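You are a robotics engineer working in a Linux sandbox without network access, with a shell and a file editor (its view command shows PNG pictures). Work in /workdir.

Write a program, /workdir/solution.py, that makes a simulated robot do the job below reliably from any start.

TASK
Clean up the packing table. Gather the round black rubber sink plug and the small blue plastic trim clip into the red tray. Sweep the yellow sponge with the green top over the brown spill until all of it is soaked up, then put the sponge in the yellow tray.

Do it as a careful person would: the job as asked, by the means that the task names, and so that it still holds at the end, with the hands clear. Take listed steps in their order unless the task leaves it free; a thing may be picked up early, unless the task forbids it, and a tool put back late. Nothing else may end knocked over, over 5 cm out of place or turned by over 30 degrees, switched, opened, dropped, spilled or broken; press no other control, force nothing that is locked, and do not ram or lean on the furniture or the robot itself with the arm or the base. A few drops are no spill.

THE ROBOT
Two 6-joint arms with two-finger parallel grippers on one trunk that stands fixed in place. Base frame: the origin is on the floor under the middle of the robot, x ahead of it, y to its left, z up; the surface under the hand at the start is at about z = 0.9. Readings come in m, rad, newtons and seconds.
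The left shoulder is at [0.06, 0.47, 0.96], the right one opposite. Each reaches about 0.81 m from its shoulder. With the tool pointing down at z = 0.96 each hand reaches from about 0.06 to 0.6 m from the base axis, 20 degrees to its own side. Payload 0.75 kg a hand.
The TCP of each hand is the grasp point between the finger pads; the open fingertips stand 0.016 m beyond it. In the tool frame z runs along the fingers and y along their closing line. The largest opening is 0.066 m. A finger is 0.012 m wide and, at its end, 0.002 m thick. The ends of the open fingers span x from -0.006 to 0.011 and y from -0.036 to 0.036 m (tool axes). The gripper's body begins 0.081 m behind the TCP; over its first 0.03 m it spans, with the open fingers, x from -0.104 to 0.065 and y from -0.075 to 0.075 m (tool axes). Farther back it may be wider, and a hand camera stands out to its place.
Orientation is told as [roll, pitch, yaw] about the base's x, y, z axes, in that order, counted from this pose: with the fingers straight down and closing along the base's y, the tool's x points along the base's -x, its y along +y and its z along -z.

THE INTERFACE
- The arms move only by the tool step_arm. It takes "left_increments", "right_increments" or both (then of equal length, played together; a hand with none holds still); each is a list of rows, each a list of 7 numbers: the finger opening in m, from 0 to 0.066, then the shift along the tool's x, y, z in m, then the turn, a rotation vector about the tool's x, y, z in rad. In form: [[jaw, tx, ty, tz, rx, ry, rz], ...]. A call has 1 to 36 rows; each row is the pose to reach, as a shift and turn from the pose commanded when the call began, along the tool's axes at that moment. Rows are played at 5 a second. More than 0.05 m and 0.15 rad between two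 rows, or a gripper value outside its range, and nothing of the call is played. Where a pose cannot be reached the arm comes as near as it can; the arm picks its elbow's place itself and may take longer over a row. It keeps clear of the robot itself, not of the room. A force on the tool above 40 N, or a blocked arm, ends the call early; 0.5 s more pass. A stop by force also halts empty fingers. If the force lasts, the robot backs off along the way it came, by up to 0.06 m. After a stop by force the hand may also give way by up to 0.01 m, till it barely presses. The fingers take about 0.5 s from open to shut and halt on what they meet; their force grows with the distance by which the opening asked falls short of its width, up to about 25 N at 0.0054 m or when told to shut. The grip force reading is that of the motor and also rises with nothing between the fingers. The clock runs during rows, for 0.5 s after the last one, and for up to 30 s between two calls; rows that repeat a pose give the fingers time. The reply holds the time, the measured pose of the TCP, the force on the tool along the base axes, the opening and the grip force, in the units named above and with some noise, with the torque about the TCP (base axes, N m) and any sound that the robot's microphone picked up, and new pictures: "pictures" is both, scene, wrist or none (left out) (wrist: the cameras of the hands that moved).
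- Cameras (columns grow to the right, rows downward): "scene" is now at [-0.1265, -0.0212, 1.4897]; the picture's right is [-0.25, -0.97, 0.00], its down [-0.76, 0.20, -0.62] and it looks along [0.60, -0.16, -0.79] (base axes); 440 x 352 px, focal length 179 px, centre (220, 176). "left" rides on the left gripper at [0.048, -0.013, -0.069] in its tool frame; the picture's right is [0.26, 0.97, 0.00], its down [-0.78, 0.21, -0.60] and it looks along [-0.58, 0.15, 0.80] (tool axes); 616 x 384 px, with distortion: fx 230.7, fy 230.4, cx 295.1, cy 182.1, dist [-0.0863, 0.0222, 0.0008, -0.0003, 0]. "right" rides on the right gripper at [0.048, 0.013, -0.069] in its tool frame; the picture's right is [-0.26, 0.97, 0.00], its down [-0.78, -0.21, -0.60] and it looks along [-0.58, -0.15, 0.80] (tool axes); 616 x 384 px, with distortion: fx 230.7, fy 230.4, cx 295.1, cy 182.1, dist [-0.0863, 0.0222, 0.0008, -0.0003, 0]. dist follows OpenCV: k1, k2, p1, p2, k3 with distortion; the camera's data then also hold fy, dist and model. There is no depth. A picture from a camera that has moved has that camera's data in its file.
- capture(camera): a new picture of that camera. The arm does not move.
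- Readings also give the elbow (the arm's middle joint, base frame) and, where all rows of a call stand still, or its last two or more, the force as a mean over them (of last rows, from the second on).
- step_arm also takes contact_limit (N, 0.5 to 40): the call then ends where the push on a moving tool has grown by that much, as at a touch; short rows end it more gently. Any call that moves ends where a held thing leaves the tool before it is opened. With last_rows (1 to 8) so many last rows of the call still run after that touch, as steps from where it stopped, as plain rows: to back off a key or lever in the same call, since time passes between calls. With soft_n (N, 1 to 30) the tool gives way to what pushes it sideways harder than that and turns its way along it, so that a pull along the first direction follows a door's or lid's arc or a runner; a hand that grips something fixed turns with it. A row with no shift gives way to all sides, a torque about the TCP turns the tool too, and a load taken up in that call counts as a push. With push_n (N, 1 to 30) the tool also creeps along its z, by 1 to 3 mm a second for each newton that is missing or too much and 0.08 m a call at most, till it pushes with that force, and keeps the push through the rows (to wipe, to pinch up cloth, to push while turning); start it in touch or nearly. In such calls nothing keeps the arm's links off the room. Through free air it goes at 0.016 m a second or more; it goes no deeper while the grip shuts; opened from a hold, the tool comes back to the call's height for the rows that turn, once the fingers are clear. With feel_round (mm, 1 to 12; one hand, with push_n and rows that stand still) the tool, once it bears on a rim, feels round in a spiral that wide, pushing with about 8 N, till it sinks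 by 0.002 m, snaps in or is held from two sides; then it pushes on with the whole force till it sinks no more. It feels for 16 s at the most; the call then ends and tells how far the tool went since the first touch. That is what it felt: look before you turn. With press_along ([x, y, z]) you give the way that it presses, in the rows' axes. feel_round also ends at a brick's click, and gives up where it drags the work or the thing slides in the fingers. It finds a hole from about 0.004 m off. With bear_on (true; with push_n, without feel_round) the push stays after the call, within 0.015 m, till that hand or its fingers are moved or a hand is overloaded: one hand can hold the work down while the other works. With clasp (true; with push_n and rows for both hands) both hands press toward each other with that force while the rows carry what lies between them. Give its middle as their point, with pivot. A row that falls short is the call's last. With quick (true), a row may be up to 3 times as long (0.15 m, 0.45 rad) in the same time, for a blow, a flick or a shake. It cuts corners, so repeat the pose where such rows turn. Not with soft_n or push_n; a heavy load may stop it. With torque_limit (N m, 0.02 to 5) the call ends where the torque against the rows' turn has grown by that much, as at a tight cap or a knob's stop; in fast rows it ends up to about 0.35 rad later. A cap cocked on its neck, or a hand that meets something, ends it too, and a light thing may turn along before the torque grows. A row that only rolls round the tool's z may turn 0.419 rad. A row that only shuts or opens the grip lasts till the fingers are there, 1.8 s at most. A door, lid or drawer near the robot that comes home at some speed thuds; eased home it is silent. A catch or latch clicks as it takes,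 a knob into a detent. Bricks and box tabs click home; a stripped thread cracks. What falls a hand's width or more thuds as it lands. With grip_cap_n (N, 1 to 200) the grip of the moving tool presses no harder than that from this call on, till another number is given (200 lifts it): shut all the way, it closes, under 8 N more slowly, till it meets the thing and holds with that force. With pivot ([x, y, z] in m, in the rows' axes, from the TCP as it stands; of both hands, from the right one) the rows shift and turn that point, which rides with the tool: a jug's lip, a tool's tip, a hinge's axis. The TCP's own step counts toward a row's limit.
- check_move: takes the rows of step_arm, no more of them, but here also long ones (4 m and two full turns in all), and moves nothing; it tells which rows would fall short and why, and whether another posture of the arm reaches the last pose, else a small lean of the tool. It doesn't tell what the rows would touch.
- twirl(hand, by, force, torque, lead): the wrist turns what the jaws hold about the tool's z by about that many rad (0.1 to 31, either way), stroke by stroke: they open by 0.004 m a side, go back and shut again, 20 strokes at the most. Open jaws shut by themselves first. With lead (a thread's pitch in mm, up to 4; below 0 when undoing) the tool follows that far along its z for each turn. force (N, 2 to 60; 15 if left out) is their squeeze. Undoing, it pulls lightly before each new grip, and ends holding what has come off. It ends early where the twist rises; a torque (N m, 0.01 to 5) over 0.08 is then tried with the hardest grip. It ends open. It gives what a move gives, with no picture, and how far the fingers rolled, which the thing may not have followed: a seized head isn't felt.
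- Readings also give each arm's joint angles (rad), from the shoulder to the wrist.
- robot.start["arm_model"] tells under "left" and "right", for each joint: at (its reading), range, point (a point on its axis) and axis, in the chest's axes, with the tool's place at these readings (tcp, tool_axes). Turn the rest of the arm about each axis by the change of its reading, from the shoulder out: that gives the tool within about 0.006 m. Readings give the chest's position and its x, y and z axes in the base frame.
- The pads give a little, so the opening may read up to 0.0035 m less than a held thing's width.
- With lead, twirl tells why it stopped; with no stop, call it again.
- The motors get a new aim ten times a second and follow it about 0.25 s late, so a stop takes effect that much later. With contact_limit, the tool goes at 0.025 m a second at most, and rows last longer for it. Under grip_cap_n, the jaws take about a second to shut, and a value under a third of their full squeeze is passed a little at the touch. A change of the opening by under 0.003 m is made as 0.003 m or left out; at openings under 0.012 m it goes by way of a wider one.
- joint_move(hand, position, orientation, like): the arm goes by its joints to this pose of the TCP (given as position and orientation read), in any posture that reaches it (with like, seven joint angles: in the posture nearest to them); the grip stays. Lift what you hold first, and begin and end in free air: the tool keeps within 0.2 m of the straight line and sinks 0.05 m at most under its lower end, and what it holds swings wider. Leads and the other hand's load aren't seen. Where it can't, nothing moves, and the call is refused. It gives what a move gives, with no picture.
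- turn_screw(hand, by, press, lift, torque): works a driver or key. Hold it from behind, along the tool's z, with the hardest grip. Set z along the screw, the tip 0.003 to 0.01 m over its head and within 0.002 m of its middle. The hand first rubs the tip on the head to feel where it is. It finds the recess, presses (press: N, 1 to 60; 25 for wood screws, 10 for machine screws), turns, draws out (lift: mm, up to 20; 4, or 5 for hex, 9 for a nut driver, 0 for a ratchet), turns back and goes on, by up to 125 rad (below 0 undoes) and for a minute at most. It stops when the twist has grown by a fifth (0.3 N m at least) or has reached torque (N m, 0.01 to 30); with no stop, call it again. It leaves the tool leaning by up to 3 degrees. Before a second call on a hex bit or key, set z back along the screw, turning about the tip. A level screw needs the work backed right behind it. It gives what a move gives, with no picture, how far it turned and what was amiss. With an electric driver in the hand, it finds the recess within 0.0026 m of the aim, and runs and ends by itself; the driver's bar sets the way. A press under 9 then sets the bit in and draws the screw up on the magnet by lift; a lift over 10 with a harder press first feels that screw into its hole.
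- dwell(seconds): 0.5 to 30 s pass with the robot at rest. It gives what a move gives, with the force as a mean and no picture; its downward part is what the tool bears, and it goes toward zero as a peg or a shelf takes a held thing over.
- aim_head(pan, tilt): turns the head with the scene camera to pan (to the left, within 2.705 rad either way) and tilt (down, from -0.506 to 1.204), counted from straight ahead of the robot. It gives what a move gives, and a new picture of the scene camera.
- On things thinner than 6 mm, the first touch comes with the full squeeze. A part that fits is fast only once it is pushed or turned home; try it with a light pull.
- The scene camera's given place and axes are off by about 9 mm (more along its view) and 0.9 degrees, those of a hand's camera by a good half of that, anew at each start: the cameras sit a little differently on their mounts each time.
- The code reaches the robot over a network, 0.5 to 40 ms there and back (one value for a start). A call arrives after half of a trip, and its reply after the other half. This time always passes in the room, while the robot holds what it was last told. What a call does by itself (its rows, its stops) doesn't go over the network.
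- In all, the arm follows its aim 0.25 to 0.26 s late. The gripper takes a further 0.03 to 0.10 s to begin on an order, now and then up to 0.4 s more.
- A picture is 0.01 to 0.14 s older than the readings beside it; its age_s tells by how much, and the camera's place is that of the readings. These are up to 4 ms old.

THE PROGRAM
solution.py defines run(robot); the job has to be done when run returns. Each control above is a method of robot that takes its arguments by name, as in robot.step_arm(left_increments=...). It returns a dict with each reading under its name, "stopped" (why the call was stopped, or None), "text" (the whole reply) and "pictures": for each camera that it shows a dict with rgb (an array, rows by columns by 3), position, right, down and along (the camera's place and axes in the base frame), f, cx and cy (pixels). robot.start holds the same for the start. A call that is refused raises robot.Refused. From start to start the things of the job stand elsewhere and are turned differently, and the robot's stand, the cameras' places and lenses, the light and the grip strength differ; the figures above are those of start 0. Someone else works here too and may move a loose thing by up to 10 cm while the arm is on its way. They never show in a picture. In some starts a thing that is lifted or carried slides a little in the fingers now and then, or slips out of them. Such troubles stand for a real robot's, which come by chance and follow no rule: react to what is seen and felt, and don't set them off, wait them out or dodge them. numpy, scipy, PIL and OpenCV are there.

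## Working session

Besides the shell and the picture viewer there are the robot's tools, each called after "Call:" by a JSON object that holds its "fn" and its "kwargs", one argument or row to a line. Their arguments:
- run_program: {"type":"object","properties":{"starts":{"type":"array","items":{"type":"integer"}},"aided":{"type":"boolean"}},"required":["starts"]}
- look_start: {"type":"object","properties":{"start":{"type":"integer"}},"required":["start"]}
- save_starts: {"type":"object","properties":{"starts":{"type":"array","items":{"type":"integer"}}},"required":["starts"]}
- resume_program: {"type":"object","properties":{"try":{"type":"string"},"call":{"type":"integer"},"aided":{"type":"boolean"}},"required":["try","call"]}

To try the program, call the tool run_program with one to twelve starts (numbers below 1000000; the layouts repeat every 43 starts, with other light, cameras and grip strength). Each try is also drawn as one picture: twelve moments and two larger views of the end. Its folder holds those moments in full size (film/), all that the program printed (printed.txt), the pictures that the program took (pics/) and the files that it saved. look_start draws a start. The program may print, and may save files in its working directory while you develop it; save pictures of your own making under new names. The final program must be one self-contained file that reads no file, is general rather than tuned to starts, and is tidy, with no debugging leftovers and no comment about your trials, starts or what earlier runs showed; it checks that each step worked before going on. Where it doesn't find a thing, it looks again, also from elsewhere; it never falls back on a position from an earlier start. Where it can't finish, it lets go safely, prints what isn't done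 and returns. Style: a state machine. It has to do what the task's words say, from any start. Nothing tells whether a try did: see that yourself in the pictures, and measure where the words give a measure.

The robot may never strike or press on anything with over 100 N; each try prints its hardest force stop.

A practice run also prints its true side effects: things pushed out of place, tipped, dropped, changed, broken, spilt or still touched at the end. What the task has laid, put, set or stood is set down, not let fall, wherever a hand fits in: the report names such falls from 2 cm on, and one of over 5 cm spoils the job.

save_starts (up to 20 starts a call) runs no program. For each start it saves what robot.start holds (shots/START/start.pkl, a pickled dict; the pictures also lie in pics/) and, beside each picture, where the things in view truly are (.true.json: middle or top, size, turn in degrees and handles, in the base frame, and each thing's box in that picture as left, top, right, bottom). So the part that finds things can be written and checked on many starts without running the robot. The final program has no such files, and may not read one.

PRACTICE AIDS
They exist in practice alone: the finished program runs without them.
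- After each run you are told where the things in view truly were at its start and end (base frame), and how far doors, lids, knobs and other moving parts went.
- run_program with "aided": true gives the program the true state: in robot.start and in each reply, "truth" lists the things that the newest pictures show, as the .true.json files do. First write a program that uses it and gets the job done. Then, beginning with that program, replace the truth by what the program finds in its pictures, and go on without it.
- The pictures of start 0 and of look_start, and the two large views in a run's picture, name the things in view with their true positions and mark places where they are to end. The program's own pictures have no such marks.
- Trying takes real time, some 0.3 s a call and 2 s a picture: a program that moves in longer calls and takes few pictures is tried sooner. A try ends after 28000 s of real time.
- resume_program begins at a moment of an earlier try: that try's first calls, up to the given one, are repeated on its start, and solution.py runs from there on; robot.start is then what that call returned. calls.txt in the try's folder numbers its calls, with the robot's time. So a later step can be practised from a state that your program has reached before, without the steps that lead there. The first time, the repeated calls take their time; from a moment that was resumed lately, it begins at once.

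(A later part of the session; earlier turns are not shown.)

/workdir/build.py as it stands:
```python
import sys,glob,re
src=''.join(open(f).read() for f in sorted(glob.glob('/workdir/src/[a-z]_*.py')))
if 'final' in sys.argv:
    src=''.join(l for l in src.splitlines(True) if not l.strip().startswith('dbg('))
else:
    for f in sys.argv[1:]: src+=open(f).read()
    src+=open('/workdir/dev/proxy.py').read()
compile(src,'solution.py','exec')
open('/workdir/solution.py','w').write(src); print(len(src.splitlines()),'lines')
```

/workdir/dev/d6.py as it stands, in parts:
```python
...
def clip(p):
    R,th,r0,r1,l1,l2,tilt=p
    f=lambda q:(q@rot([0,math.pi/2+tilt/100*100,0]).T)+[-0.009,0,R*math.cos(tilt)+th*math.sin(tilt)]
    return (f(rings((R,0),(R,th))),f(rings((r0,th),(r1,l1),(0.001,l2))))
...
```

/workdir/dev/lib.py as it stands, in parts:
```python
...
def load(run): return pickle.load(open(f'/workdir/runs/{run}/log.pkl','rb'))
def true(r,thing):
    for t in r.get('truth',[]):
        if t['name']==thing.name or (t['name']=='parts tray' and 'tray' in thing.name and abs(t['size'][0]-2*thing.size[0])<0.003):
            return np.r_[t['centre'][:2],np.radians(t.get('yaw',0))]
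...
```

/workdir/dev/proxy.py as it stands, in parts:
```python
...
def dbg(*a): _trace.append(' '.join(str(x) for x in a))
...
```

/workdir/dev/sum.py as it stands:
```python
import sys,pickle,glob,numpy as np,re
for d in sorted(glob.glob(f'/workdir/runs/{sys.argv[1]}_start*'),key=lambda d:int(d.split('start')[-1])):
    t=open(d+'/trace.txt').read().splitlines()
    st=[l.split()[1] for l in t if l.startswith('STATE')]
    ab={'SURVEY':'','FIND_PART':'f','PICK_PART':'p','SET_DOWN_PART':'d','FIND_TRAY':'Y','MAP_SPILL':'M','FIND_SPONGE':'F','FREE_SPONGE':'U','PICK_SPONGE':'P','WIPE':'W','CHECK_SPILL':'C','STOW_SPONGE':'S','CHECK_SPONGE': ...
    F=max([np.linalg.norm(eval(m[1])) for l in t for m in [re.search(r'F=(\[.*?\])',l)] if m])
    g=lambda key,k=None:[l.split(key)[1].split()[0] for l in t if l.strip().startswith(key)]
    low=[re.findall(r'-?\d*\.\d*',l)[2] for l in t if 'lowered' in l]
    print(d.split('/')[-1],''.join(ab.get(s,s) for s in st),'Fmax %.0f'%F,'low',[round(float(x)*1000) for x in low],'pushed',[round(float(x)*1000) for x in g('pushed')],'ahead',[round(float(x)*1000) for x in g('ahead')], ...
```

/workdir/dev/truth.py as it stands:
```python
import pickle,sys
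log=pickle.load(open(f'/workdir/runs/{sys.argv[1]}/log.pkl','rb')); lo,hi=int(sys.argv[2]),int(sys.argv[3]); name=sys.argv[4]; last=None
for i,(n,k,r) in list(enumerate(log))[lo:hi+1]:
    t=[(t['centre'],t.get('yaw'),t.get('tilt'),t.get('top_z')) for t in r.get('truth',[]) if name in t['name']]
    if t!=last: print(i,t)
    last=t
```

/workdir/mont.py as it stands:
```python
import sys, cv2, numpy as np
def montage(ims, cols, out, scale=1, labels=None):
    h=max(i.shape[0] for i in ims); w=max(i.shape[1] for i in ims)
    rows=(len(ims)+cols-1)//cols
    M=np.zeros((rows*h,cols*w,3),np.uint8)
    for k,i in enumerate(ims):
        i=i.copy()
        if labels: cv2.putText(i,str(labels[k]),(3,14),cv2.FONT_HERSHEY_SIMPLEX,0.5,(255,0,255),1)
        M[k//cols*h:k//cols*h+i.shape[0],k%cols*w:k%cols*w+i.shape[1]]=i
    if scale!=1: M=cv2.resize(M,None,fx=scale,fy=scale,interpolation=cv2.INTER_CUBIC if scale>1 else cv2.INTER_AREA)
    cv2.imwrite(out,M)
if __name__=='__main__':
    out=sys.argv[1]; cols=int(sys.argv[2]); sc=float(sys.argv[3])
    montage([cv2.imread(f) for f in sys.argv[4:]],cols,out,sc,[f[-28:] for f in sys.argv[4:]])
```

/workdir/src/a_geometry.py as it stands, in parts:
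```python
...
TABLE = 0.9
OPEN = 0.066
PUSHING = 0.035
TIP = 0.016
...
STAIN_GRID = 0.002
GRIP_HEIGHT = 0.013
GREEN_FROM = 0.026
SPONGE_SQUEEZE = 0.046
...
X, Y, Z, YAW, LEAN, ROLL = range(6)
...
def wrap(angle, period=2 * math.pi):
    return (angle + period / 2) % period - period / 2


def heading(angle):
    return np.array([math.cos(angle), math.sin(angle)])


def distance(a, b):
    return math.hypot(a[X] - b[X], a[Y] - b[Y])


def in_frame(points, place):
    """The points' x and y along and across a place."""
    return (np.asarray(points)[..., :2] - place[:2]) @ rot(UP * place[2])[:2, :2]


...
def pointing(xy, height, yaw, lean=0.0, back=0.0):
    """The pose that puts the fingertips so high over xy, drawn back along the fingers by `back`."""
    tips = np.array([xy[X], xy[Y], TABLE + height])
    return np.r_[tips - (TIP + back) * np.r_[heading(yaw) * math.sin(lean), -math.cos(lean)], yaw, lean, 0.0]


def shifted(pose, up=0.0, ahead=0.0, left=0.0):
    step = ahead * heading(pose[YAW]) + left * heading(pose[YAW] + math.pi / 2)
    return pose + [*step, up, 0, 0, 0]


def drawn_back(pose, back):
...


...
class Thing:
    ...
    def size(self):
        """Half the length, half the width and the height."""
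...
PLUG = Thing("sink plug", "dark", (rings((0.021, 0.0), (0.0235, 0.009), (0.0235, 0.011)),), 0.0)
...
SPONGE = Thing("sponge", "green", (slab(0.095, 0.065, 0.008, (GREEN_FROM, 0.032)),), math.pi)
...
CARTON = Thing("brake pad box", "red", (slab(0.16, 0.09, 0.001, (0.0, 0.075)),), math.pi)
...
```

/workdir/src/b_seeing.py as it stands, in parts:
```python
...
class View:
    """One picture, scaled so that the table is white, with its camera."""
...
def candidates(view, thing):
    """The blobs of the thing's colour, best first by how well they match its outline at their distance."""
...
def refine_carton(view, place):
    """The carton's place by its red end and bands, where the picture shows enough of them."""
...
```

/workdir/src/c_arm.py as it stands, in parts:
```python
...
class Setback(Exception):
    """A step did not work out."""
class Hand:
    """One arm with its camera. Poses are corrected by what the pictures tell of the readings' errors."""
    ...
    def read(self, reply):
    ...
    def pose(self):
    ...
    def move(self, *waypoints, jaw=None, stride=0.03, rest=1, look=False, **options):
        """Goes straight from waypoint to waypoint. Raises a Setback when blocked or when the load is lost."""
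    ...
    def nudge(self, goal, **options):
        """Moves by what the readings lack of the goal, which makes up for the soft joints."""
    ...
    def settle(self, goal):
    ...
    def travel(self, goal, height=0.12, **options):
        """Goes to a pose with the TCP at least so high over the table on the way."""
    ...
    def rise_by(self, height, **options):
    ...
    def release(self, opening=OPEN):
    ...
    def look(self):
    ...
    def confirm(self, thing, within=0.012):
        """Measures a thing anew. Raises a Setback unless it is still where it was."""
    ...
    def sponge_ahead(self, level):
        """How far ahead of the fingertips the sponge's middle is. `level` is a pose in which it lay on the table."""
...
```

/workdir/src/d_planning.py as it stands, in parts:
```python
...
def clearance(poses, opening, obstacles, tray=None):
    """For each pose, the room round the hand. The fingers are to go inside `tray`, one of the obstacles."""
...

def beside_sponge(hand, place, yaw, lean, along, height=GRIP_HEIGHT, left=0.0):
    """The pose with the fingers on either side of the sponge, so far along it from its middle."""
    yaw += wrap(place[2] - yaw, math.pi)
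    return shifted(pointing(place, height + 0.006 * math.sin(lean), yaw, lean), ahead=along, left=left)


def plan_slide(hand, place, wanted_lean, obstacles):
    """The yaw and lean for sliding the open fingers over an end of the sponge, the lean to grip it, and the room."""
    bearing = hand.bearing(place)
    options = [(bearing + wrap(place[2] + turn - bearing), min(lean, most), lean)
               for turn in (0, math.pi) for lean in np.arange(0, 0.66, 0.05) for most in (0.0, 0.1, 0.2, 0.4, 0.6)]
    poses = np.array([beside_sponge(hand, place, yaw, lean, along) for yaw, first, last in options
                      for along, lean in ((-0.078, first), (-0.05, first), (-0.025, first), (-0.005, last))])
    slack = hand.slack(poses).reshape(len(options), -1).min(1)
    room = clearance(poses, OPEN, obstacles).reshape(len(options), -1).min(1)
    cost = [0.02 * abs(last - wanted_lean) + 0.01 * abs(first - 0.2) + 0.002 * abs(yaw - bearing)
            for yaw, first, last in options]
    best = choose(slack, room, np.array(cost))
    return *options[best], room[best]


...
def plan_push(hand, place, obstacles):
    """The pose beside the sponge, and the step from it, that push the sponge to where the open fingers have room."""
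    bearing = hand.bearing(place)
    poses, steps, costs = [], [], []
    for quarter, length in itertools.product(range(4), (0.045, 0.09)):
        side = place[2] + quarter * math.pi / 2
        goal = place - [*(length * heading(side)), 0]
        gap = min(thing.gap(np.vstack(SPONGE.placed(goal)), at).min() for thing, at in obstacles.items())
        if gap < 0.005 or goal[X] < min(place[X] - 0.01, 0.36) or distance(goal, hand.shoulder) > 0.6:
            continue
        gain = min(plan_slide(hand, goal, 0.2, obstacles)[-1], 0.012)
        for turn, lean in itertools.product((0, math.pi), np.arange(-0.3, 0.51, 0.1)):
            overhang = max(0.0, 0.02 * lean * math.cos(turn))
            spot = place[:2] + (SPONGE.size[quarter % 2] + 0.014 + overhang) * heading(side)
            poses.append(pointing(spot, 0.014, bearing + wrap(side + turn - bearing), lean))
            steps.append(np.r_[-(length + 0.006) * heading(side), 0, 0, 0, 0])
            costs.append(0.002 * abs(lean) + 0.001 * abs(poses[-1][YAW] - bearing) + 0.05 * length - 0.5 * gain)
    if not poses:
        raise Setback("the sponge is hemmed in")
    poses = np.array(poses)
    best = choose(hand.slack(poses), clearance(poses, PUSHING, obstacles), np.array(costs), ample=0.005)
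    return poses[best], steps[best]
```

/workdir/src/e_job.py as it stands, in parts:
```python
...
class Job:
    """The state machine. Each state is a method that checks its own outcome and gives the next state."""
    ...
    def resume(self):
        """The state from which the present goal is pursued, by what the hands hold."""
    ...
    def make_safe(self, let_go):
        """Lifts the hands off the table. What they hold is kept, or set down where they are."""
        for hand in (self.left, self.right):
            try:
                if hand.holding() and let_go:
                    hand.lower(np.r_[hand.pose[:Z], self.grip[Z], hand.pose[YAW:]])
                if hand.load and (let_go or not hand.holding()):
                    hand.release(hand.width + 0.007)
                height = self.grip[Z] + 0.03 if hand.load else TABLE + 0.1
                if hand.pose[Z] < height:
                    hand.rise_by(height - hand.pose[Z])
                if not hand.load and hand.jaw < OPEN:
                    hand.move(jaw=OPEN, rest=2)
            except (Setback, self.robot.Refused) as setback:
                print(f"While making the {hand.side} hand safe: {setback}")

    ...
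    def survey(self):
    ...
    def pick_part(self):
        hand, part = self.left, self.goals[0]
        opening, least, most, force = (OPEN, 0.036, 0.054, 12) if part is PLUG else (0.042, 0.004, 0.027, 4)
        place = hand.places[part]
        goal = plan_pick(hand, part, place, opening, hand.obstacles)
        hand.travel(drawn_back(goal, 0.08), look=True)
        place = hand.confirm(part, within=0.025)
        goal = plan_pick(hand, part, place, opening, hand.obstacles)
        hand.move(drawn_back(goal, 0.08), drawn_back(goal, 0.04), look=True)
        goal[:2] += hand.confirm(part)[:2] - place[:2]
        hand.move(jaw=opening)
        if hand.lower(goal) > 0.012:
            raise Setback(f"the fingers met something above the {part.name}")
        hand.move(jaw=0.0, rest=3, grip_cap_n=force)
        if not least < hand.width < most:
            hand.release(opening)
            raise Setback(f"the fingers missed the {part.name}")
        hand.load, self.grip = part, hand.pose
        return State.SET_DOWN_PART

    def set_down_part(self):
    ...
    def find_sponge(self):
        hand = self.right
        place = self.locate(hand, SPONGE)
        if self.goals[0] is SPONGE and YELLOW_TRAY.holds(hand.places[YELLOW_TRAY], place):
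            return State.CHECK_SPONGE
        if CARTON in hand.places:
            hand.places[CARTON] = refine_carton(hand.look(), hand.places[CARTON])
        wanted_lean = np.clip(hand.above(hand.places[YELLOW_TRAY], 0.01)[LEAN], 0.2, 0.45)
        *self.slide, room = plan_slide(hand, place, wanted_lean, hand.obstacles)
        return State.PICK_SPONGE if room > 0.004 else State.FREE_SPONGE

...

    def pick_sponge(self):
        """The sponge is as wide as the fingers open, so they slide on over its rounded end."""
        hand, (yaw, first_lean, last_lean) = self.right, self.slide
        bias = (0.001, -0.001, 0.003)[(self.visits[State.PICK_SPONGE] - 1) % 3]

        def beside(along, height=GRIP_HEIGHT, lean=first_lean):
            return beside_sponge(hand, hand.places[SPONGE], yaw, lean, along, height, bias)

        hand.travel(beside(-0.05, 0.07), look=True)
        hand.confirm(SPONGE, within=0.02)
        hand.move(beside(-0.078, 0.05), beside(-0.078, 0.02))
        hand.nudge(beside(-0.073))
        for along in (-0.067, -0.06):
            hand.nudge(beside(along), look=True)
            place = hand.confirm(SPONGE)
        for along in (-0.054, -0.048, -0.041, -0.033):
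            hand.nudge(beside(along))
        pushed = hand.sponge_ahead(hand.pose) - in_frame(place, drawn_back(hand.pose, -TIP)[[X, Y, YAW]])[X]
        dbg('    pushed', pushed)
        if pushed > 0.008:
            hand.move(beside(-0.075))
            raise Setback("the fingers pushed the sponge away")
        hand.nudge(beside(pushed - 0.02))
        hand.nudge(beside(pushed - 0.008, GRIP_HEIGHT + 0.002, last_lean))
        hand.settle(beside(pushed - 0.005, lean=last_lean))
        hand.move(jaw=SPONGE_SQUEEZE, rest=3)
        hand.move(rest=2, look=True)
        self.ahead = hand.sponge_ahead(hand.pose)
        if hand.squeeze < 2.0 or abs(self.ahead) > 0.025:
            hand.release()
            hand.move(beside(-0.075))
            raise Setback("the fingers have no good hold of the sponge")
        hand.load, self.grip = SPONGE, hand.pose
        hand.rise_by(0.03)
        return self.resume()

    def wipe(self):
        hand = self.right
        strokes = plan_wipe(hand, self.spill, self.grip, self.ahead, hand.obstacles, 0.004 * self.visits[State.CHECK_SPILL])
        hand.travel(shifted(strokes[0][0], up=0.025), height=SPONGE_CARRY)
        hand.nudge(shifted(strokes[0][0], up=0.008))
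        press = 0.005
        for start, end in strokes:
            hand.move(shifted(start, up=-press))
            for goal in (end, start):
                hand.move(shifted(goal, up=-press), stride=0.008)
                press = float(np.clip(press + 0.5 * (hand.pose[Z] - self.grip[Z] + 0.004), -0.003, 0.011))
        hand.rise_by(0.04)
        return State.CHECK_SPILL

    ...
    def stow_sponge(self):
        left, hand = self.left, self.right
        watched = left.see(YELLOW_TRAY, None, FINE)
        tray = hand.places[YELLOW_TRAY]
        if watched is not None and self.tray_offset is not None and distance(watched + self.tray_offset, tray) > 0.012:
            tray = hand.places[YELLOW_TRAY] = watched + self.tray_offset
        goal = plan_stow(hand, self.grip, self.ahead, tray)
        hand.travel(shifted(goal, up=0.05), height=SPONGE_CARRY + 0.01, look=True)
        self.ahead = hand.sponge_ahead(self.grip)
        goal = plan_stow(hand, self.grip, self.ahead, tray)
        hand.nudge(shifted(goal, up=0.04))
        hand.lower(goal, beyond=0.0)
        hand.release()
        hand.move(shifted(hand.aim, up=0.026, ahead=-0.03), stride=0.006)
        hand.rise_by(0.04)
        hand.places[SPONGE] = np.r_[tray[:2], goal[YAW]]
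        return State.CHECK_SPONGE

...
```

View /workdir/tmp/b.png

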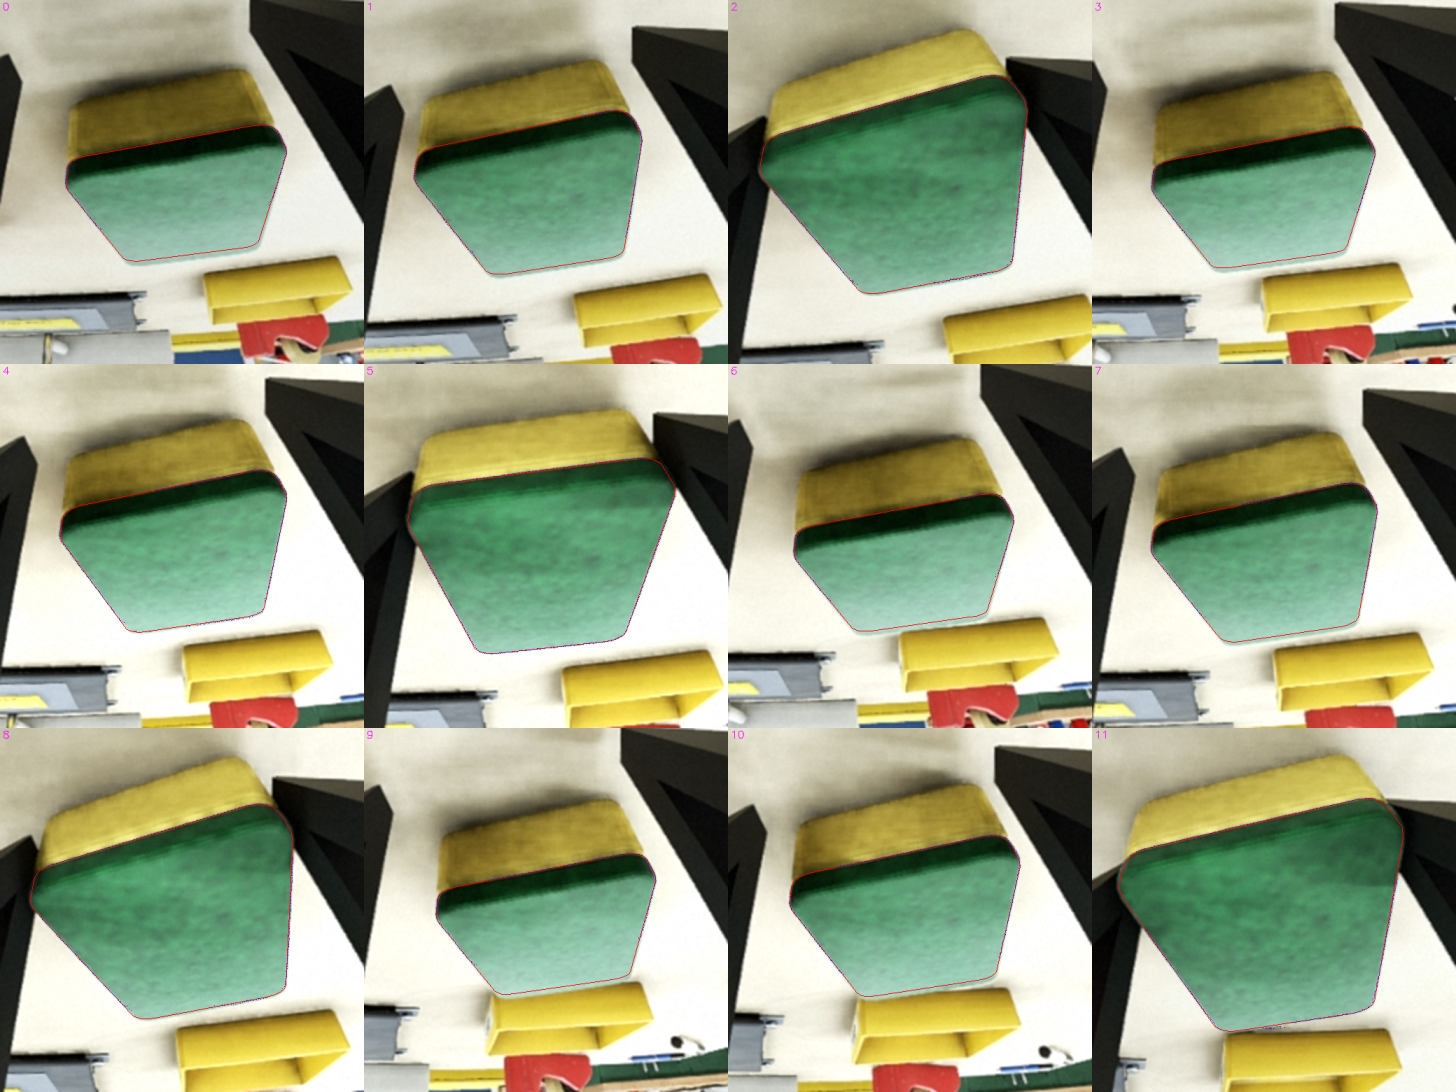

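```bash
cd /workdir && cat > dev/exp8.py <<'E'

def run(robot):
    job=Job(robot); job.survey(); R=job.right
    rng=np.random.default_rng(int(robot.start['left_position'][0]*1e4))
    def tru():
        return np.array([t['centre'] for t in robot.log[-1][2]['truth'] if t['name']=='sponge'][0])
    def rel():
        pl=R.places[SPONGE].copy(); pl[2]=R.pose[YAW]+wrap(pl[2]-R.pose[YAW],math.pi)
        return np.r_[in_frame(drawn_back(R.pose,-TIP),pl),R.pose[YAW]-pl[2]]
    home=None
    for trial in range(10):
        mode='BC'[trial%2]
        try:
            job.find_sponge(); yaw,l0,l1=job.slide
            if home is None: home=R.places[SPONGE].copy()
            def beside(along,height=GRIP_HEIGHT,lean=l0): return beside_sponge(R,R.places[SPONGE],yaw,lean,along,height)
            t0=tru(); hist=[]
            if mode=='B':
                R.travel(beside(-0.05,0.07),look=True); R.confirm(SPONGE,0.02)
                R.move(beside(-0.083,0.05),beside(-0.083,0.02)); R.nudge(beside(-0.076))
                along=-0.068; hs=lambda a:GRIP_HEIGHT
            else:
                R.travel(beside(-0.09,0.07),look=True); R.confirm(SPONGE,0.02)
                hs=lambda a:float(np.clip(0.02-0.8*(a+0.05),0.01,0.06))
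                R.nudge(beside(-0.08,hs(-0.08))); along=-0.07
            for k in range(22):
                R.nudge(beside(along,hs(along)),look=True); R.confirm(SPONGE,0.02)
                r=rel(); hist.append('%d/%.1f/%.1f'%(r[0]*1000,r[1]*1000,np.degrees(r[2])))
                if r[0]>-0.016: break
                along=r[0]+(0.007 if abs(r[1])<0.0015 and abs(r[2])<0.035 else 0.003)
            print(trial,mode,'moved',((tru()-t0)*1000).round(),len(hist),' '.join(hist))
            R.nudge(beside(-0.008,GRIP_HEIGHT+0.002,l1)); R.settle(beside(-0.005,lean=l1))
            R.move(jaw=SPONGE_SQUEEZE,rest=3); R.move(rest=2,look=True); print('   ahead %.4f'%R.sponge_ahead(R.pose))
            g=R.pose; R.rise_by(0.02)
            new=np.r_[home[:2]+rng.uniform(-0.02,0.02,2)+[0.01,0.02],g[Z],rng.uniform(-0.5,1.2),g[LEAN:]]
            R.move(shifted(new,up=0.015)); R.nudge(new); R.release()
            R.move(shifted(R.aim,ahead=-0.065)); R.rise_by(0.06); R.places[SPONGE]=new[[X,Y,YAW]]
        except Setback as e:
            print(trial,mode,'SETBACK',e,hist); R.release(); R.move(shifted(R.aim,ahead=-0.05)); R.rise_by(0.06)
E
python3 build.py dev/exp8.py
```

```text
1269 lines
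```

Call:
{"fn": "run_program", "kwargs": {
  "starts": [7,6],
  "aided": true
}}

```text
start 7: the program ran to its end; ended at 322 s after 246 calls; force stops 0; side effects: none; picture: runs/017_start7/film.png
truly, at the start (base frame, m): trim clip middle [0.378, 0.203, 0.909], turned 28.0 degrees; parts tray middle [0.472, 0.055, 0.92], turned 0.0 degrees; sink plug middle [0.526, 0.167, 0.91], turned -20.0 degrees; sponge middle [0.349, -0.264, 0.916]; parts tray middle [0.597, -0.155, 0.915], turned 10.0 degrees; brake pad box middle [0.38, -0.45, 0.937], turned -86.0 degrees
truly, at the end (base frame, m): parts tray middle [0.472, 0.055, 0.92], turned 0.0 degrees; sink plug middle [0.526, 0.167, 0.91], turned -20.0 degrees; sponge middle [0.367, -0.243, 0.916]; parts tray middle [0.597, -0.155, 0.915], turned 10.0 degrees; brake pad box middle [0.373, -0.461, 0.937], turned -80.0 degrees; top packing table drawer middle [0.424, -0.405, 0.72], slid to 0.0 (shut 0.0, open 0.336); fuel filter box middle [0.38, -0.63, 0.97], turned -98.0 degrees
truly, parts that move: top packing table drawer slides from 0 (shut) to 336 (open) mm: 0 at the start, 0 to 0 on the way, 0 at the end; second packing table drawer slides from 0 (shut) to 336 (open) mm: 0 at the start, 0 to 0 on the way, 0 at the end
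0 B moved [2. 3. 0.] 10 -72/-7.1/-0.3 -67/-1.4/-0.5 -62/1.3/0.1 -56/1.3/0.5 -48/0.2/-0.2 -42/0.9/-0.7 -34/0.5/-0.2 -27/-0.3/-0.2 -21/0.7/-0.3 -15/0.7/-1.2
   ahead 0.0057
1 C moved [ 6. -1.  0.] 10 -68/2.3/-0.3 -64/1.0/0.0 -58/-0.0/-0.4 -51/-0.4/0.1 -46/-0.5/-1.0 -41/-0.1/-0.1 -34/0.6/0.0 -29/0.6/-1.6 -23/0.0/0.6 -15/0.8/-0.1
   ahead 0.0074
2 B moved [8. 4. 0.] 11 -69/-6.1/-0.2 -65/0.5/-0.3 -60/-0.1/0.4 -54/1.2/-0.2 -46/-0.2/-0.3 -40/0.8/-1.7 -35/0.3/-1.1 -31/-0.0/0.1 -24/-0.2/2.2 -20/0.4/-1.2 -15/0.2/-1.8
   ahead 0.0059
3 C moved [3. 5. 0.] 10 -74/0.7/-0.4 -66/-1.0/-0.2 -60/0.0/-0.0 -51/0.0/-0.1 -44/-0.6/0.2 -39/0.5/0.2 -31/0.6/-0.2 -27/-0.3/1.8 -20/0.2/0.2 -15/0.3/-3.0
   ahead 0.0046
4 B moved [11.  3.  0.] 11 -67/-6.0/0.1 -66/0.3/0.1 -59/-0.6/0.0 -52/0.9/-0.0 -46/1.1/-0.4 -41/1.1/-2.0 -36/0.2/-1.0 -30/0.4/-0.2 -23/-0.1/1.0 -19/0.2/-1.9 -12/-0.1/0.1
   ahead 0.0035
5 C moved [5. 4. 0.] 12 -70/0.5/-0.1 -66/-3.1/0.3 -63/-2.0/-0.5 -60/0.6/0.4 -54/0.8/-0.3 -48/1.3/0.2 -39/0.6/-0.0 -33/0.0/-0.3 -27/0.5/-2.0 -24/-0.3/0.2 -18/0.0/0.1 -13/0.3/-3.1
   ahead 0.0080
6 B moved [ 6. 11.  0.] 12 -71/1.1/-0.7 -64/-0.4/0.2 -56/-0.7/0.3 -49/0.2/-0.2 -46/1.5/-2.8 -46/1.1/-2.3 -44/0.3/-1.4 -38/-0.2/0.8 -32/0.4/0.4 -25/-0.3/1.1 -19/0.0/-0.5 -14/0.0/-2.2
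   ahead 0.0047
7 C moved [ 4. -3.  0.] 10 -68/3.0/-0.2 -66/0.5/0.1 -59/0.4/0.0 -51/0.5/-0.3 -45/0.2/0.2 -38/-0.3/0.3 -33/-0.4/-0.1 -27/0.6/-0.4 -21/0.6/-0.0 -15/0.6/-1.3
   ahead 0.0066
8 B moved [8. 4. 0.] 11 -68/-4.3/-0.6 -65/-0.3/0.3 -58/0.5/0.2 -51/-0.6/-0.2 -46/0.4/-0.3 -41/1.0/-1.5 -36/0.4/-0.4 -28/-0.2/-0.2 -22/0.5/-1.3 -16/-0.2/0.7 -11/0.4/-2.1
   ahead 0.0039
9 C moved [3. 1. 0.] 10 -69/-0.7/-0.6 -64/-2.9/-0.1 -60/0.6/0.2 -53/-1.4/0.2 -46/1.4/-0.2 -40/0.4/-0.3 -32/0.5/0.0 -26/0.3/-0.5 -19/-0.3/0.3 -12/0.6/-1.4
   ahead 0.0069

start 6: the program ran to its end; ended at 337 s after 251 calls; force stops 0; side effects: none; picture: runs/017_start6/film.png
truly, at the start (base frame, m): trim clip middle [0.384, 0.262, 0.909], turned 12.0 degrees; parts tray middle [0.349, 0.16, 0.92], turned 175.0 degrees; sink plug middle [0.578, 0.256, 0.91], turned -68.0 degrees; sponge middle [0.388, -0.161, 0.916]; parts tray middle [0.596, -0.08, 0.915], turned -93.0 degrees; brake pad box middle [0.38, -0.35, 0.937], turned -86.0 degrees
truly, at the end (base frame, m): trim clip middle [0.384, 0.262, 0.909], turned 12.0 degrees; parts tray middle [0.349, 0.16, 0.92], turned 175.0 degrees; sink plug middle [0.578, 0.256, 0.91], turned -68.0 degrees; sponge middle [0.397, -0.153, 0.916]; parts tray middle [0.596, -0.08, 0.915], turned -93.0 degrees; brake pad box middle [0.38, -0.35, 0.937], turned -86.0 degrees; top packing table drawer middle [0.425, -0.305, 0.72], slid to 0.0 (shut 0.0, open 0.336); fuel filter box middle [0.38, -0.53, 0.97], turned -98.0 degrees; open job card middle [0.71, -0.33, 0.914], turned 90.0 degrees
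truly, parts that move: top packing table drawer slides from 0 (shut) to 336 (open) mm: 0 at the start, 0 to 0 on the way, 0 at the end; second packing table drawer slides from 0 (shut) to 336 (open) mm: 0 at the start, 0 to 0 on the way, 0 at the end
0 B moved [ 6. -5.  0.] 10 -68/-2.8/0.9 -64/-0.8/0.2 -59/1.4/0.2 -51/-0.1/-0.3 -45/0.2/0.4 -39/0.3/1.2 -34/0.4/0.3 -27/0.9/-0.4 -21/0.7/2.0 -15/0.6/0.8
   ahead 0.0066
1 C moved [5. 1. 0.] 10 -75/1.2/0.2 -67/1.4/0.3 -60/0.9/0.1 -54/0.0/-0.2 -46/0.1/0.3 -40/0.2/0.0 -32/0.8/-0.1 -25/-0.2/1.3 -19/0.4/1.9 -13/1.0/-1.3
   ahead 0.0053
2 B moved [ 8. -1.  0.] 10 -67/-1.2/0.7 -61/1.0/0.1 -54/-0.6/-0.3 -48/-0.6/0.7 -41/0.7/0.4 -35/0.5/0.2 -28/1.2/-0.9 -22/0.5/0.5 -17/0.6/3.1 -14/0.4/0.5
   ahead 0.0066
3 C moved [ 6. -1.  0.] 11 -72/-1.9/-0.1 -69/-0.3/0.0 -63/1.6/-0.3 -58/0.7/0.4 -52/-0.5/-0.0 -46/0.4/-0.2 -40/0.3/0.7 -33/1.2/0.3 -26/0.4/-1.1 -22/0.6/1.4 -15/-0.0/-1.0
   ahead 0.0071
4 B moved [1. 1. 0.] 10 -71/0.0/0.5 -63/-1.7/-0.6 -58/-0.1/-0.2 -54/0.0/0.0 -47/1.5/0.4 -40/0.4/-0.1 -34/0.1/-0.3 -28/0.3/-0.0 -20/1.0/-0.5 -13/0.4/-0.8
   ahead 0.0057
5 C moved [3. 2. 0.] 11 -74/2.5/0.2 -70/2.5/0.3 -66/0.2/-0.1 -61/-0.8/-0.2 -53/-1.2/-0.2 -46/-0.2/0.3 -40/0.8/0.4 -33/0.9/-0.2 -25/0.4/-0.2 -19/0.5/0.2 -14/0.4/2.2
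   ahead 0.0072
6 B moved [5. 3. 0.] 10 -69/-2.1/0.4 -66/-0.8/0.0 -59/1.2/0.1 -52/0.4/-0.0 -45/0.7/-0.1 -38/0.4/-0.2 -33/0.3/0.8 -27/0.6/1.7 -20/0.8/-0.7 -14/0.3/0.4
   ahead 0.0060
7 C moved [  9. -18.   0.] 13 -69/1.9/0.2 -66/-0.0/0.2 -59/-0.6/-0.3 -52/0.9/-0.2 -45/0.4/0.3 -39/0.4/-0.5 -35/0.5/0.5 -30/1.2/1.3 -26/0.8/2.2 -25/0.8/1.4 -23/1.3/3.6 -20/0.5/0.7 -14/1.6/-0.2
   ahead 0.0090
8 B moved [1. 1. 0.] 9 -67/-1.2/0.8 -59/-0.1/-0.3 -53/0.2/-0.3 -47/0.3/-0.1 -39/0.0/0.3 -33/1.1/-0.4 -25/0.1/-0.0 -18/0.4/0.0 -12/0.1/-0.2
   ahead 0.0059
9 C moved [4. 2. 0.] 10 -74/1.4/0.0 -66/1.5/0.0 -58/0.1/-0.0 -52/-0.6/-0.0 -46/-0.4/0.3 -40/1.0/0.0 -31/0.4/-0.1 -26/0.2/1.3 -19/0.4/0.1 -12/0.4/-0.1
   ahead 0.0073
```

```bash
cd /workdir && python3 dev/truth.py 017_start7 0 300 'brake pad'; python3 - <<'E'
def sub(f,a,b):
    s=open(f).read(); assert s.count(a)==1,(f,a,s.count(a)); open(f,'w').write(s.replace(a,b))
A,B,C,D,E='src/a_geometry.py','src/b_seeing.py','src/c_arm.py','src/d_planning.py','src/e_job.py'
sub(D,'''def beside_sponge(hand, place, yaw, lean, along, height=GRIP_HEIGHT, left=0.0):
    """The pose with the fingers on either side of the sponge, so far along it from its middle."""
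    yaw += wrap(place[2] - yaw, math.pi)
    return shifted(pointing(place, height + 0.006 * math.sin(lean), yaw, lean), ahead=along, left=left)
''','''def beside_sponge(place, yaw, lean, along):
    """A pose on the ramp that leads the fingers down on either side of the sponge, so far along it from its middle."""
    height = max(0.02 - 0.8 * (along + 0.05), GRIP_HEIGHT) + 0.006 * math.sin(lean)
    return shifted(pointing(place, height, yaw + wrap(place[2] - yaw, math.pi), lean), ahead=along)
''')
sub(D,'''    poses = np.array([beside_sponge(hand, place, yaw, lean, along) for yaw, first, last in options
                      for along, lean in ((-0.078, first), (-0.05, first), (-0.025, first), (-0.005, last))])
''','''    poses = np.array([beside_sponge(place, yaw, lean, along) for yaw, first, last in options
                      for along, lean in ((-0.1, first), (-0.07, first), (-0.04, first), (-0.01, first), (0.0, last))])
''')
sub(D,'''        for turn, lean in itertools.product((0, math.pi), np.arange(-0.3, 0.51, 0.1)):
            overhang = max(0.0, 0.02 * lean * math.cos(turn))
            spot = place[:2] + (SPONGE.size[quarter % 2] + 0.014 + overhang) * heading(side)
''','''        for turn, lean, apart in itertools.product((0, math.pi), np.arange(-0.4, 0.51, 0.1), (0.014, 0.009, 0.004)):
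            overhang = max(0.0, 0.02 * lean * math.cos(turn))
            spot = place[:2] + (SPONGE.size[quarter % 2] + apart + overhang) * heading(side)
''')
sub(D,'''            costs.append(0.002 * abs(lean) + 0.001 * abs(poses[-1][YAW] - bearing) + 0.05 * length - 0.5 * gain)
''','''            costs.append(0.002 * abs(lean) + 0.001 * abs(poses[-1][YAW] - bearing) + 0.05 * length - 0.5 * (gain + apart))
''')
sub(D,'''np.array(costs), ample=0.005)
    return poses[best], steps[best]''','''np.array(costs), ample=0.006)
    return poses[best], steps[best]''')
s=open(E).read()
a=s.index('    def pick_sponge('); b=s.index('    def wipe(')
s=s[:a]+'''    def pick_sponge(self):
        """The sponge is as wide as the fingers open, so they slide on over its end, steered by a picture a step."""
        hand, (yaw, first_lean, last_lean) = self.right, self.slide
        hand.travel(shifted(beside_sponge(hand.places[SPONGE], yaw, first_lean, -0.09), up=0.018), look=True)
        place = first = hand.confirm(SPONGE, within=0.02)
        if CARTON in hand.places:
            hand.places[CARTON] = refine_carton(hand.look(), hand.places[CARTON])
        hand.nudge(beside_sponge(place, yaw, first_lean, -0.08))
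        along = -0.07
        for _ in range(20):
            hand.nudge(beside_sponge(place, yaw, first_lean, along), look=True)
            place = hand.confirm(SPONGE, within=0.02)
            skew = wrap(place[2] - hand.pose[YAW], math.pi)
            along, aside = in_frame(drawn_back(hand.pose, -TIP), np.r_[place[:2], hand.pose[YAW] + skew])
            dbg('    slide %.1f %.1f %.1f' % (along * 1000, aside * 1000, math.degrees(skew)))
            if along > -0.016 or distance(place, first) > 0.03:
                break
            along += 0.007 if abs(aside) < 0.0015 and abs(skew) < 0.035 else 0.003
        if along > -0.025:
            hand.nudge(shifted(beside_sponge(place, yaw, last_lean, -0.008), up=0.002))
            hand.settle(beside_sponge(place, yaw, last_lean, -0.005))
            hand.move(jaw=SPONGE_SQUEEZE, rest=3)
            hand.move(rest=2, look=True)
            self.ahead = hand.sponge_ahead(hand.pose)
        if along <= -0.025 or hand.squeeze < 2.0 or abs(self.ahead) > 0.025:
            raise Setback("the fingers have no good hold of the sponge")
        hand.load, self.grip = SPONGE, hand.pose
        hand.rise_by(0.03)
        return self.resume()

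'''+s[b:]
open(E,'w').write(s)
sub(E,'''        if CARTON in hand.places:
            hand.places[CARTON] = refine_carton(hand.look(), hand.places[CARTON])
        hand.nudge(beside''','''        hand.nudge(beside''')
sub(E,'''        opening, least, most, force = (OPEN, 0.036, 0.054, 12) if part is PLUG else (0.042, 0.004, 0.027, 4)
''','''        opening, least, most, gentle = (OPEN, 0.036, 0.054, 10) if part is PLUG else (0.042, 0.004, 0.027, 4)
''')
sub(E,'''rest=3, grip_cap_n=force)''','''rest=3, grip_cap_n=15)''')
sub(E,'''        hand.load, self.grip = part, hand.pose
''','''        hand.load, self.grip = part, hand.pose
        hand.rise_by(0.005, grip_cap_n=gentle)
''')
sub(E,'''                height = self.grip[Z] + 0.03 if hand.load else TABLE + 0.1
''','''                if hand is self.right and not hand.load and hand.jaw == SPONGE_SQUEEZE:
                    hand.release()
                height = self.grip[Z] + 0.03 if hand.load else TABLE + 0.1
''')
sub(A,'GRIP_HEIGHT = 0.013','GRIP_HEIGHT = 0.012')
E
grep -n "#11[0-9] \|#12[0-9] " runs/017_start7/trace.txt | head -0
```

```text
0 [([0.38, -0.45, 0.937], -86.0, 0, None)]
148 [([0.374, -0.46, 0.937], -80.0, 0, None)]
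149 [([0.373, -0.461, 0.937], -80.0, 0, None)]
```

```bash
cd /workdir && grep -n "^  #14[4-9] " -A0 runs/017_start7/trace.txt | cut -c1-140; python3 - <<'E'
exec(open('/workdir/dev/lib.py').read())
import json
for k in (0,1,8,10,12):
    st=pickle.load(open(f'shots/{k}/start.pkl','rb'))
    T={}
    for f in glob.glob(f'shots/{k}/**/*.true.json',recursive=True):
        j=json.load(open(f)); j=j if isinstance(j,list) else j.get('things',j)
        for t in j: T[t['name']]=t
    v=View(st['pictures']['scene']); b=candidates(v,SPONGE)[0]
    s=np.r_[T['sponge']['centre'][:2],b.place[2]]; c=T['brake pad box']; c=np.r_[c['centre'][:2],np.radians(c['yaw'])]
    if k==0: s[2]=0.03
    h=Hand(type('R',(),{'start':st})(),'right')
    p,step=plan_push(h,s,{CARTON:c}); print(k,s,p,step,clearance(p[None],PUSHING,{CARTON:c}),in_frame(drawn_back(p,-TIP),s))
E
```

```text
323:  #144 r t=188.7 n=2 p=[0.3736, -0.2451, 0.9402] o=[-0.079, -0.378, 0.279] F=[-0.2, -0.1, -11.1] w=0.0445 ff=5.5 pic   
324:  #145 r t=190.4 n=6 p=[0.3786, -0.2618, 0.9406] o=[-0.066, -0.356, 0.85] F=[12.1, 9.4, -1.8] w=0.0445 ff=5.5 pic   
325:  #146 r t=191.4 n=2 p=[0.3766, -0.265, 0.933] o=[-0.073, -0.363, 0.845] F=[11.6, 7.7, 0.8] w=0.0445 ff=5.4 pic   
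326:  #147 r t=192.7 n=3 p=[0.3769, -0.2655, 0.933] o=[-0.075, -0.364, 0.848] F=[11.17, 7.1, 0.91] w=0.0656 ff=0.0 pic   
327:  #148 r t=194.0 n=4 p=[0.3319, -0.3095, 0.9348] o=[-0.075, -0.373, 0.857] F=[12.1, 9.8, -2.0] w=0.0653 ff=0.1 pic   
328:  #149 r t=195.3 n=4 p=[0.3298, -0.314, 0.9877] o=[-0.068, -0.359, 0.847] F=[0.7, 0.2, -10.4] w=0.0656 ff=0.0 pic   
0 [ 0.404 -0.312  0.03 ] [ 0.4051 -0.3498  0.9293  1.6008 -0.3     0.    ] [-0.0015  0.051   0.      0.      0.      0.    ] [0.007] [ 0.     -0.0425]
1 [ 0.421  -0.244   0.5236] [ 0.4451 -0.2858  0.9287 -1.0472  0.4     0.    ] [-0.0255  0.0442  0.      0.      0.      0.    ] [0.0064] [-0.     -0.0545]
8 [ 0.413  -0.248   0.3491] [ 0.4295 -0.2934  0.9287  1.9199 -0.4     0.    ] [-0.0174  0.0479  0.      0.      0.      0.    ] [0.0072] [-0.     -0.0545]
10 [ 0.409  -0.198   0.3491] [ 0.4255 -0.2434  0.9287  1.9199 -0.4     0.    ] [-0.0174  0.0479  0.      0.      0.      0.    ] [0.0074] [-0.     -0.0545]
12 [ 0.368  -0.282   0.3491] [ 0.3102 -0.303   0.93    0.3491 -0.      0.    ] [0.0479 0.0174 0.     0.     0.     0.    ] [0.0162] [-0.0615 -0.    ]
```

```bash
cd /workdir && python3 - <<'E'
def sub(f,a,b):
    s=open(f).read(); assert s.count(a)==1,(f,a,s.count(a)); open(f,'w').write(s.replace(a,b))
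E='src/e_job.py'
sub(E,'''        hand.move(shifted(hand.aim, up=0.026, ahead=-0.03), stride=0.006)
        hand.rise_by(0.04)
''','''        hand.move(shifted(hand.aim, up=0.007), shifted(hand.aim, up=0.033, ahead=-0.024), stride=0.006)
        hand.rise_by(0.035)
''')
s=open('dev/sum.py').read()
s=s.replace("'pushed',[round(float(x)*1000) for x in g('pushed')]","'slides',len(g('slide'))")
open('dev/sum.py','w').write(s)
E
python3 build.py
```

```text
1225 lines
```

Call:
{"fn": "run_program", "kwargs": {
  "starts": [0,7,10,11,12,13],
  "aided": true
}}

```text
start 0: the program ran to its end; ended at 637 s after 273 calls; force stops 0; side effects: none; picture: runs/018_start0/film.png
truly, at the start (base frame, m): parts tray middle [0.317, 0.02, 0.92], turned 177.0 degrees; sink plug middle [0.507, 0.098, 0.91], turned 132.0 degrees; sponge middle [0.404, -0.312, 0.916]; parts tray middle [0.637, -0.13, 0.915], turned -99.0 degrees; brake pad box middle [0.38, -0.45, 0.937], turned -86.0 degrees
truly, at the end (base frame, m): parts tray middle [0.318, 0.018, 0.92], turned 177.0 degrees; sink plug middle [0.32, -0.006, 0.914], turned 79.0 degrees; sponge middle [0.65, -0.134, 0.92]; parts tray middle [0.647, -0.132, 0.915], turned -99.0 degrees; brake pad box middle [0.38, -0.45, 0.937], turned -86.0 degrees; fuel filter box middle [0.38, -0.63, 0.97], turned -98.0 degrees
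truly, parts that move: top packing table drawer slides from 0 (shut) to 336 (open) mm: 0 at the start, 0 to 0 on the way, 0 at the end; scanner clear key slides from 0 (shut) to 4 (open) mm: -0 at the start, -0 to -0 on the way, -0 at the end; second packing table drawer slides from 0 (shut) to 336 (open) mm: 0 at the start, 0 to 0 on the way, 0 at the end
PICK_PART: the trim clip is not where it was
CHECK_SPONGE: the sponge is not in the yellow tray
TUCK_SPONGE: the right arm was stopped on its way
CHECK_SPONGE: the sponge is not in the yellow tray
FIND_SPONGE: the sponge is nowhere to be seen
TUCK_SPONGE: the right arm was stopped on its way
FIND_SPONGE: the sponge is nowhere to be seen
FIND_SPONGE: the sponge is nowhere to be seen
FIND_SPONGE: the sponge is nowhere to be seen
FIND_SPONGE: the sponge is nowhere to be seen
Not done: putting away the sponge

start 7: the program ran to its end; ended at 239 s after 131 calls; force stops 0; side effects: none; picture: runs/018_start7/film.png
truly, at the start (base frame, m): trim clip middle [0.378, 0.203, 0.909], turned 28.0 degrees; parts tray middle [0.472, 0.055, 0.92], turned 0.0 degrees; sink plug middle [0.526, 0.167, 0.91], turned -20.0 degrees; sponge middle [0.349, -0.264, 0.916]; parts tray middle [0.597, -0.155, 0.915], turned 10.0 degrees; brake pad box middle [0.38, -0.45, 0.937], turned -86.0 degrees
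truly, at the end (base frame, m): trim clip middle [0.464, 0.081, 0.913], turned -91.0 degrees; parts tray middle [0.47, 0.057, 0.92], turned -2.0 degrees; sink plug middle [0.493, 0.036, 0.914], turned 0.0 degrees; sponge middle [0.528, -0.116, 0.92]; parts tray middle [0.535, -0.11, 0.915], turned 9.0 degrees; brake pad box middle [0.38, -0.45, 0.937], turned -86.0 degrees; fuel filter box middle [0.38, -0.63, 0.97], turned -98.0 degrees
truly, parts that move: top packing table drawer slides from 0 (shut) to 336 (open) mm: 0 at the start, 0 to 0 on the way, 0 at the end; second packing table drawer slides from 0 (shut) to 336 (open) mm: 0 at the start, 0 to 0 on the way, 0 at the end
FIND_TRAY: the yellow tray is not where it was
The job is done.

start 10: the program ran to its end; ended at 238 s after 133 calls; force stops 0; side effects: none; picture: runs/018_start10/film.png
truly, at the start (base frame, m): trim clip middle [0.369, 0.324, 0.909], turned -165.0 degrees; parts tray middle [0.449, 0.218, 0.92], turned 36.0 degrees; sink plug middle [0.631, 0.24, 0.91], turned -68.0 degrees; sponge middle [0.409, -0.198, 0.916]; parts tray middle [0.568, -0.135, 0.915], turned -38.0 degrees; brake pad box middle [0.43, -0.35, 0.937], turned -86.0 degrees
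truly, at the end (base frame, m): trim clip middle [0.429, 0.232, 0.913], turned 126.0 degrees; parts tray middle [0.447, 0.216, 0.92], turned 36.0 degrees; sink plug middle [0.467, 0.201, 0.914], turned -99.0 degrees; sponge middle [0.559, -0.135, 0.92]; parts tray middle [0.568, -0.135, 0.915], turned -38.0 degrees; fuel filter box middle [0.43, -0.53, 0.97], turned -98.0 degrees; brake pad box middle [0.43, -0.35, 0.937], turned -86.0 degrees; parts tray middle [0.42, -0.75, 0.93], turned -90.0 degrees
truly, parts that move: top packing table drawer slides from 0 (shut) to 336 (open) mm: 0 at the start, 0 to 0 on the way, 0 at the end; scanner clear key slides from 0 (shut) to 4 (open) mm: -0 at the start, -0 to -0 on the way, -0 at the end; second packing table drawer slides from 0 (shut) to 336 (open) mm: 0 at the start, 0 to 0 on the way, 0 at the end
The job is done.

start 11: the program ran to its end; ended at 223 s after 117 calls; force stops 0; side effects: none; picture: runs/018_start11/film.png
truly, at the start (base frame, m): trim clip middle [0.481, 0.203, 0.909], turned 24.0 degrees; parts tray middle [0.45, 0.096, 0.92], turned 90.0 degrees; sink plug middle [0.66, 0.209, 0.91], turned -61.0 degrees; sponge middle [0.403, -0.212, 0.916]; parts tray middle [0.553, -0.172, 0.915], turned -75.0 degrees; brake pad box middle [0.43, -0.4, 0.937], turned -86.0 degrees
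truly, at the end (base frame, m): trim clip middle [0.425, 0.09, 0.913], turned -1.0 degrees; parts tray middle [0.451, 0.098, 0.92], turned 90.0 degrees; sink plug middle [0.466, 0.095, 0.914], turned -44.0 degrees; sponge middle [0.541, -0.162, 0.92]; parts tray middle [0.553, -0.172, 0.915], turned -75.0 degrees; fuel filter box middle [0.43, -0.58, 0.97], turned -98.0 degrees; brake pad box middle [0.43, -0.4, 0.937], turned -86.0 degrees; parts tray middle [0.42, -0.8, 0.93], turned -90.0 degrees
truly, parts that move: top packing table drawer slides from 0 (shut) to 336 (open) mm: 0 at the start, 0 to 0 on the way, 0 at the end; second packing table drawer slides from 0 (shut) to 336 (open) mm: 0 at the start, 0 to 0 on the way, 0 at the end
The job is done.

start 12: the program ran to its end; ended at 221 s after 121 calls; force stops 0; side effects: none; picture: runs/018_start12/film.png
truly, at the start (base frame, m): trim clip middle [0.317, 0.248, 0.909], turned 75.0 degrees; parts tray middle [0.392, 0.039, 0.92], turned 125.0 degrees; sink plug middle [0.571, 0.037, 0.91], turned -6.0 degrees; sponge middle [0.368, -0.282, 0.916]; parts tray middle [0.597, -0.106, 0.915], turned 66.0 degrees; brake pad box middle [0.38, -0.45, 0.937], turned -86.0 degrees
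truly, at the end (base frame, m): trim clip middle [0.389, 0.075, 0.913], turned 147.0 degrees; parts tray middle [0.397, 0.054, 0.92], turned 131.0 degrees; sink plug middle [0.404, 0.039, 0.914], turned 2.0 degrees; sponge middle [0.599, -0.105, 0.92]; parts tray middle [0.597, -0.106, 0.915], turned 66.0 degrees; brake pad box middle [0.38, -0.45, 0.937], turned -86.0 degrees; fuel filter box middle [0.38, -0.63, 0.97], turned -98.0 degrees
truly, parts that move: top packing table drawer slides from 0 (shut) to 336 (open) mm: 0 at the start, 0 to 0 on the way, 0 at the end; second packing table drawer slides from 0 (shut) to 336 (open) mm: 0 at the start, 0 to 0 on the way, 0 at the end
The job is done.

start 13: the program ran to its end; ended at 239 s after 131 calls; force stops 0; side effects: none; picture: runs/018_start13/film.png
truly, at the start (base frame, m): trim clip middle [0.262, 0.181, 0.909], turned -55.0 degrees; parts tray middle [0.382, 0.145, 0.92], turned 92.0 degrees; sink plug middle [0.51, 0.198, 0.91], turned -119.0 degrees; sponge middle [0.424, -0.292, 0.916]; parts tray middle [0.666, -0.196, 0.915], turned -8.0 degrees; brake pad box middle [0.38, -0.45, 0.937], turned -86.0 degrees
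truly, at the end (base frame, m): trim clip middle [0.374, 0.158, 0.913], turned -69.0 degrees; parts tray middle [0.376, 0.143, 0.92], turned 92.0 degrees; sink plug middle [0.39, 0.121, 0.914], turned -141.0 degrees; sponge middle [0.669, -0.195, 0.92]; parts tray middle [0.666, -0.196, 0.915], turned -8.0 degrees; brake pad box middle [0.38, -0.45, 0.937], turned -86.0 degrees; fuel filter box middle [0.38, -0.63, 0.97], turned -98.0 degrees
truly, parts that move: top packing table drawer slides from 0 (shut) to 336 (open) mm: 0 at the start, 0 to 0 on the way, 0 at the end; second packing table drawer slides from 0 (shut) to 336 (open) mm: 0 at the start, 0 to 0 on the way, 0 at the end; scanner clear key slides from 0 (shut) to 4 (open) mm: -0 at the start, -0 to -0 on the way, -0 at the end
PICK_PART: the sink plug is not where it was
The job is done.
```

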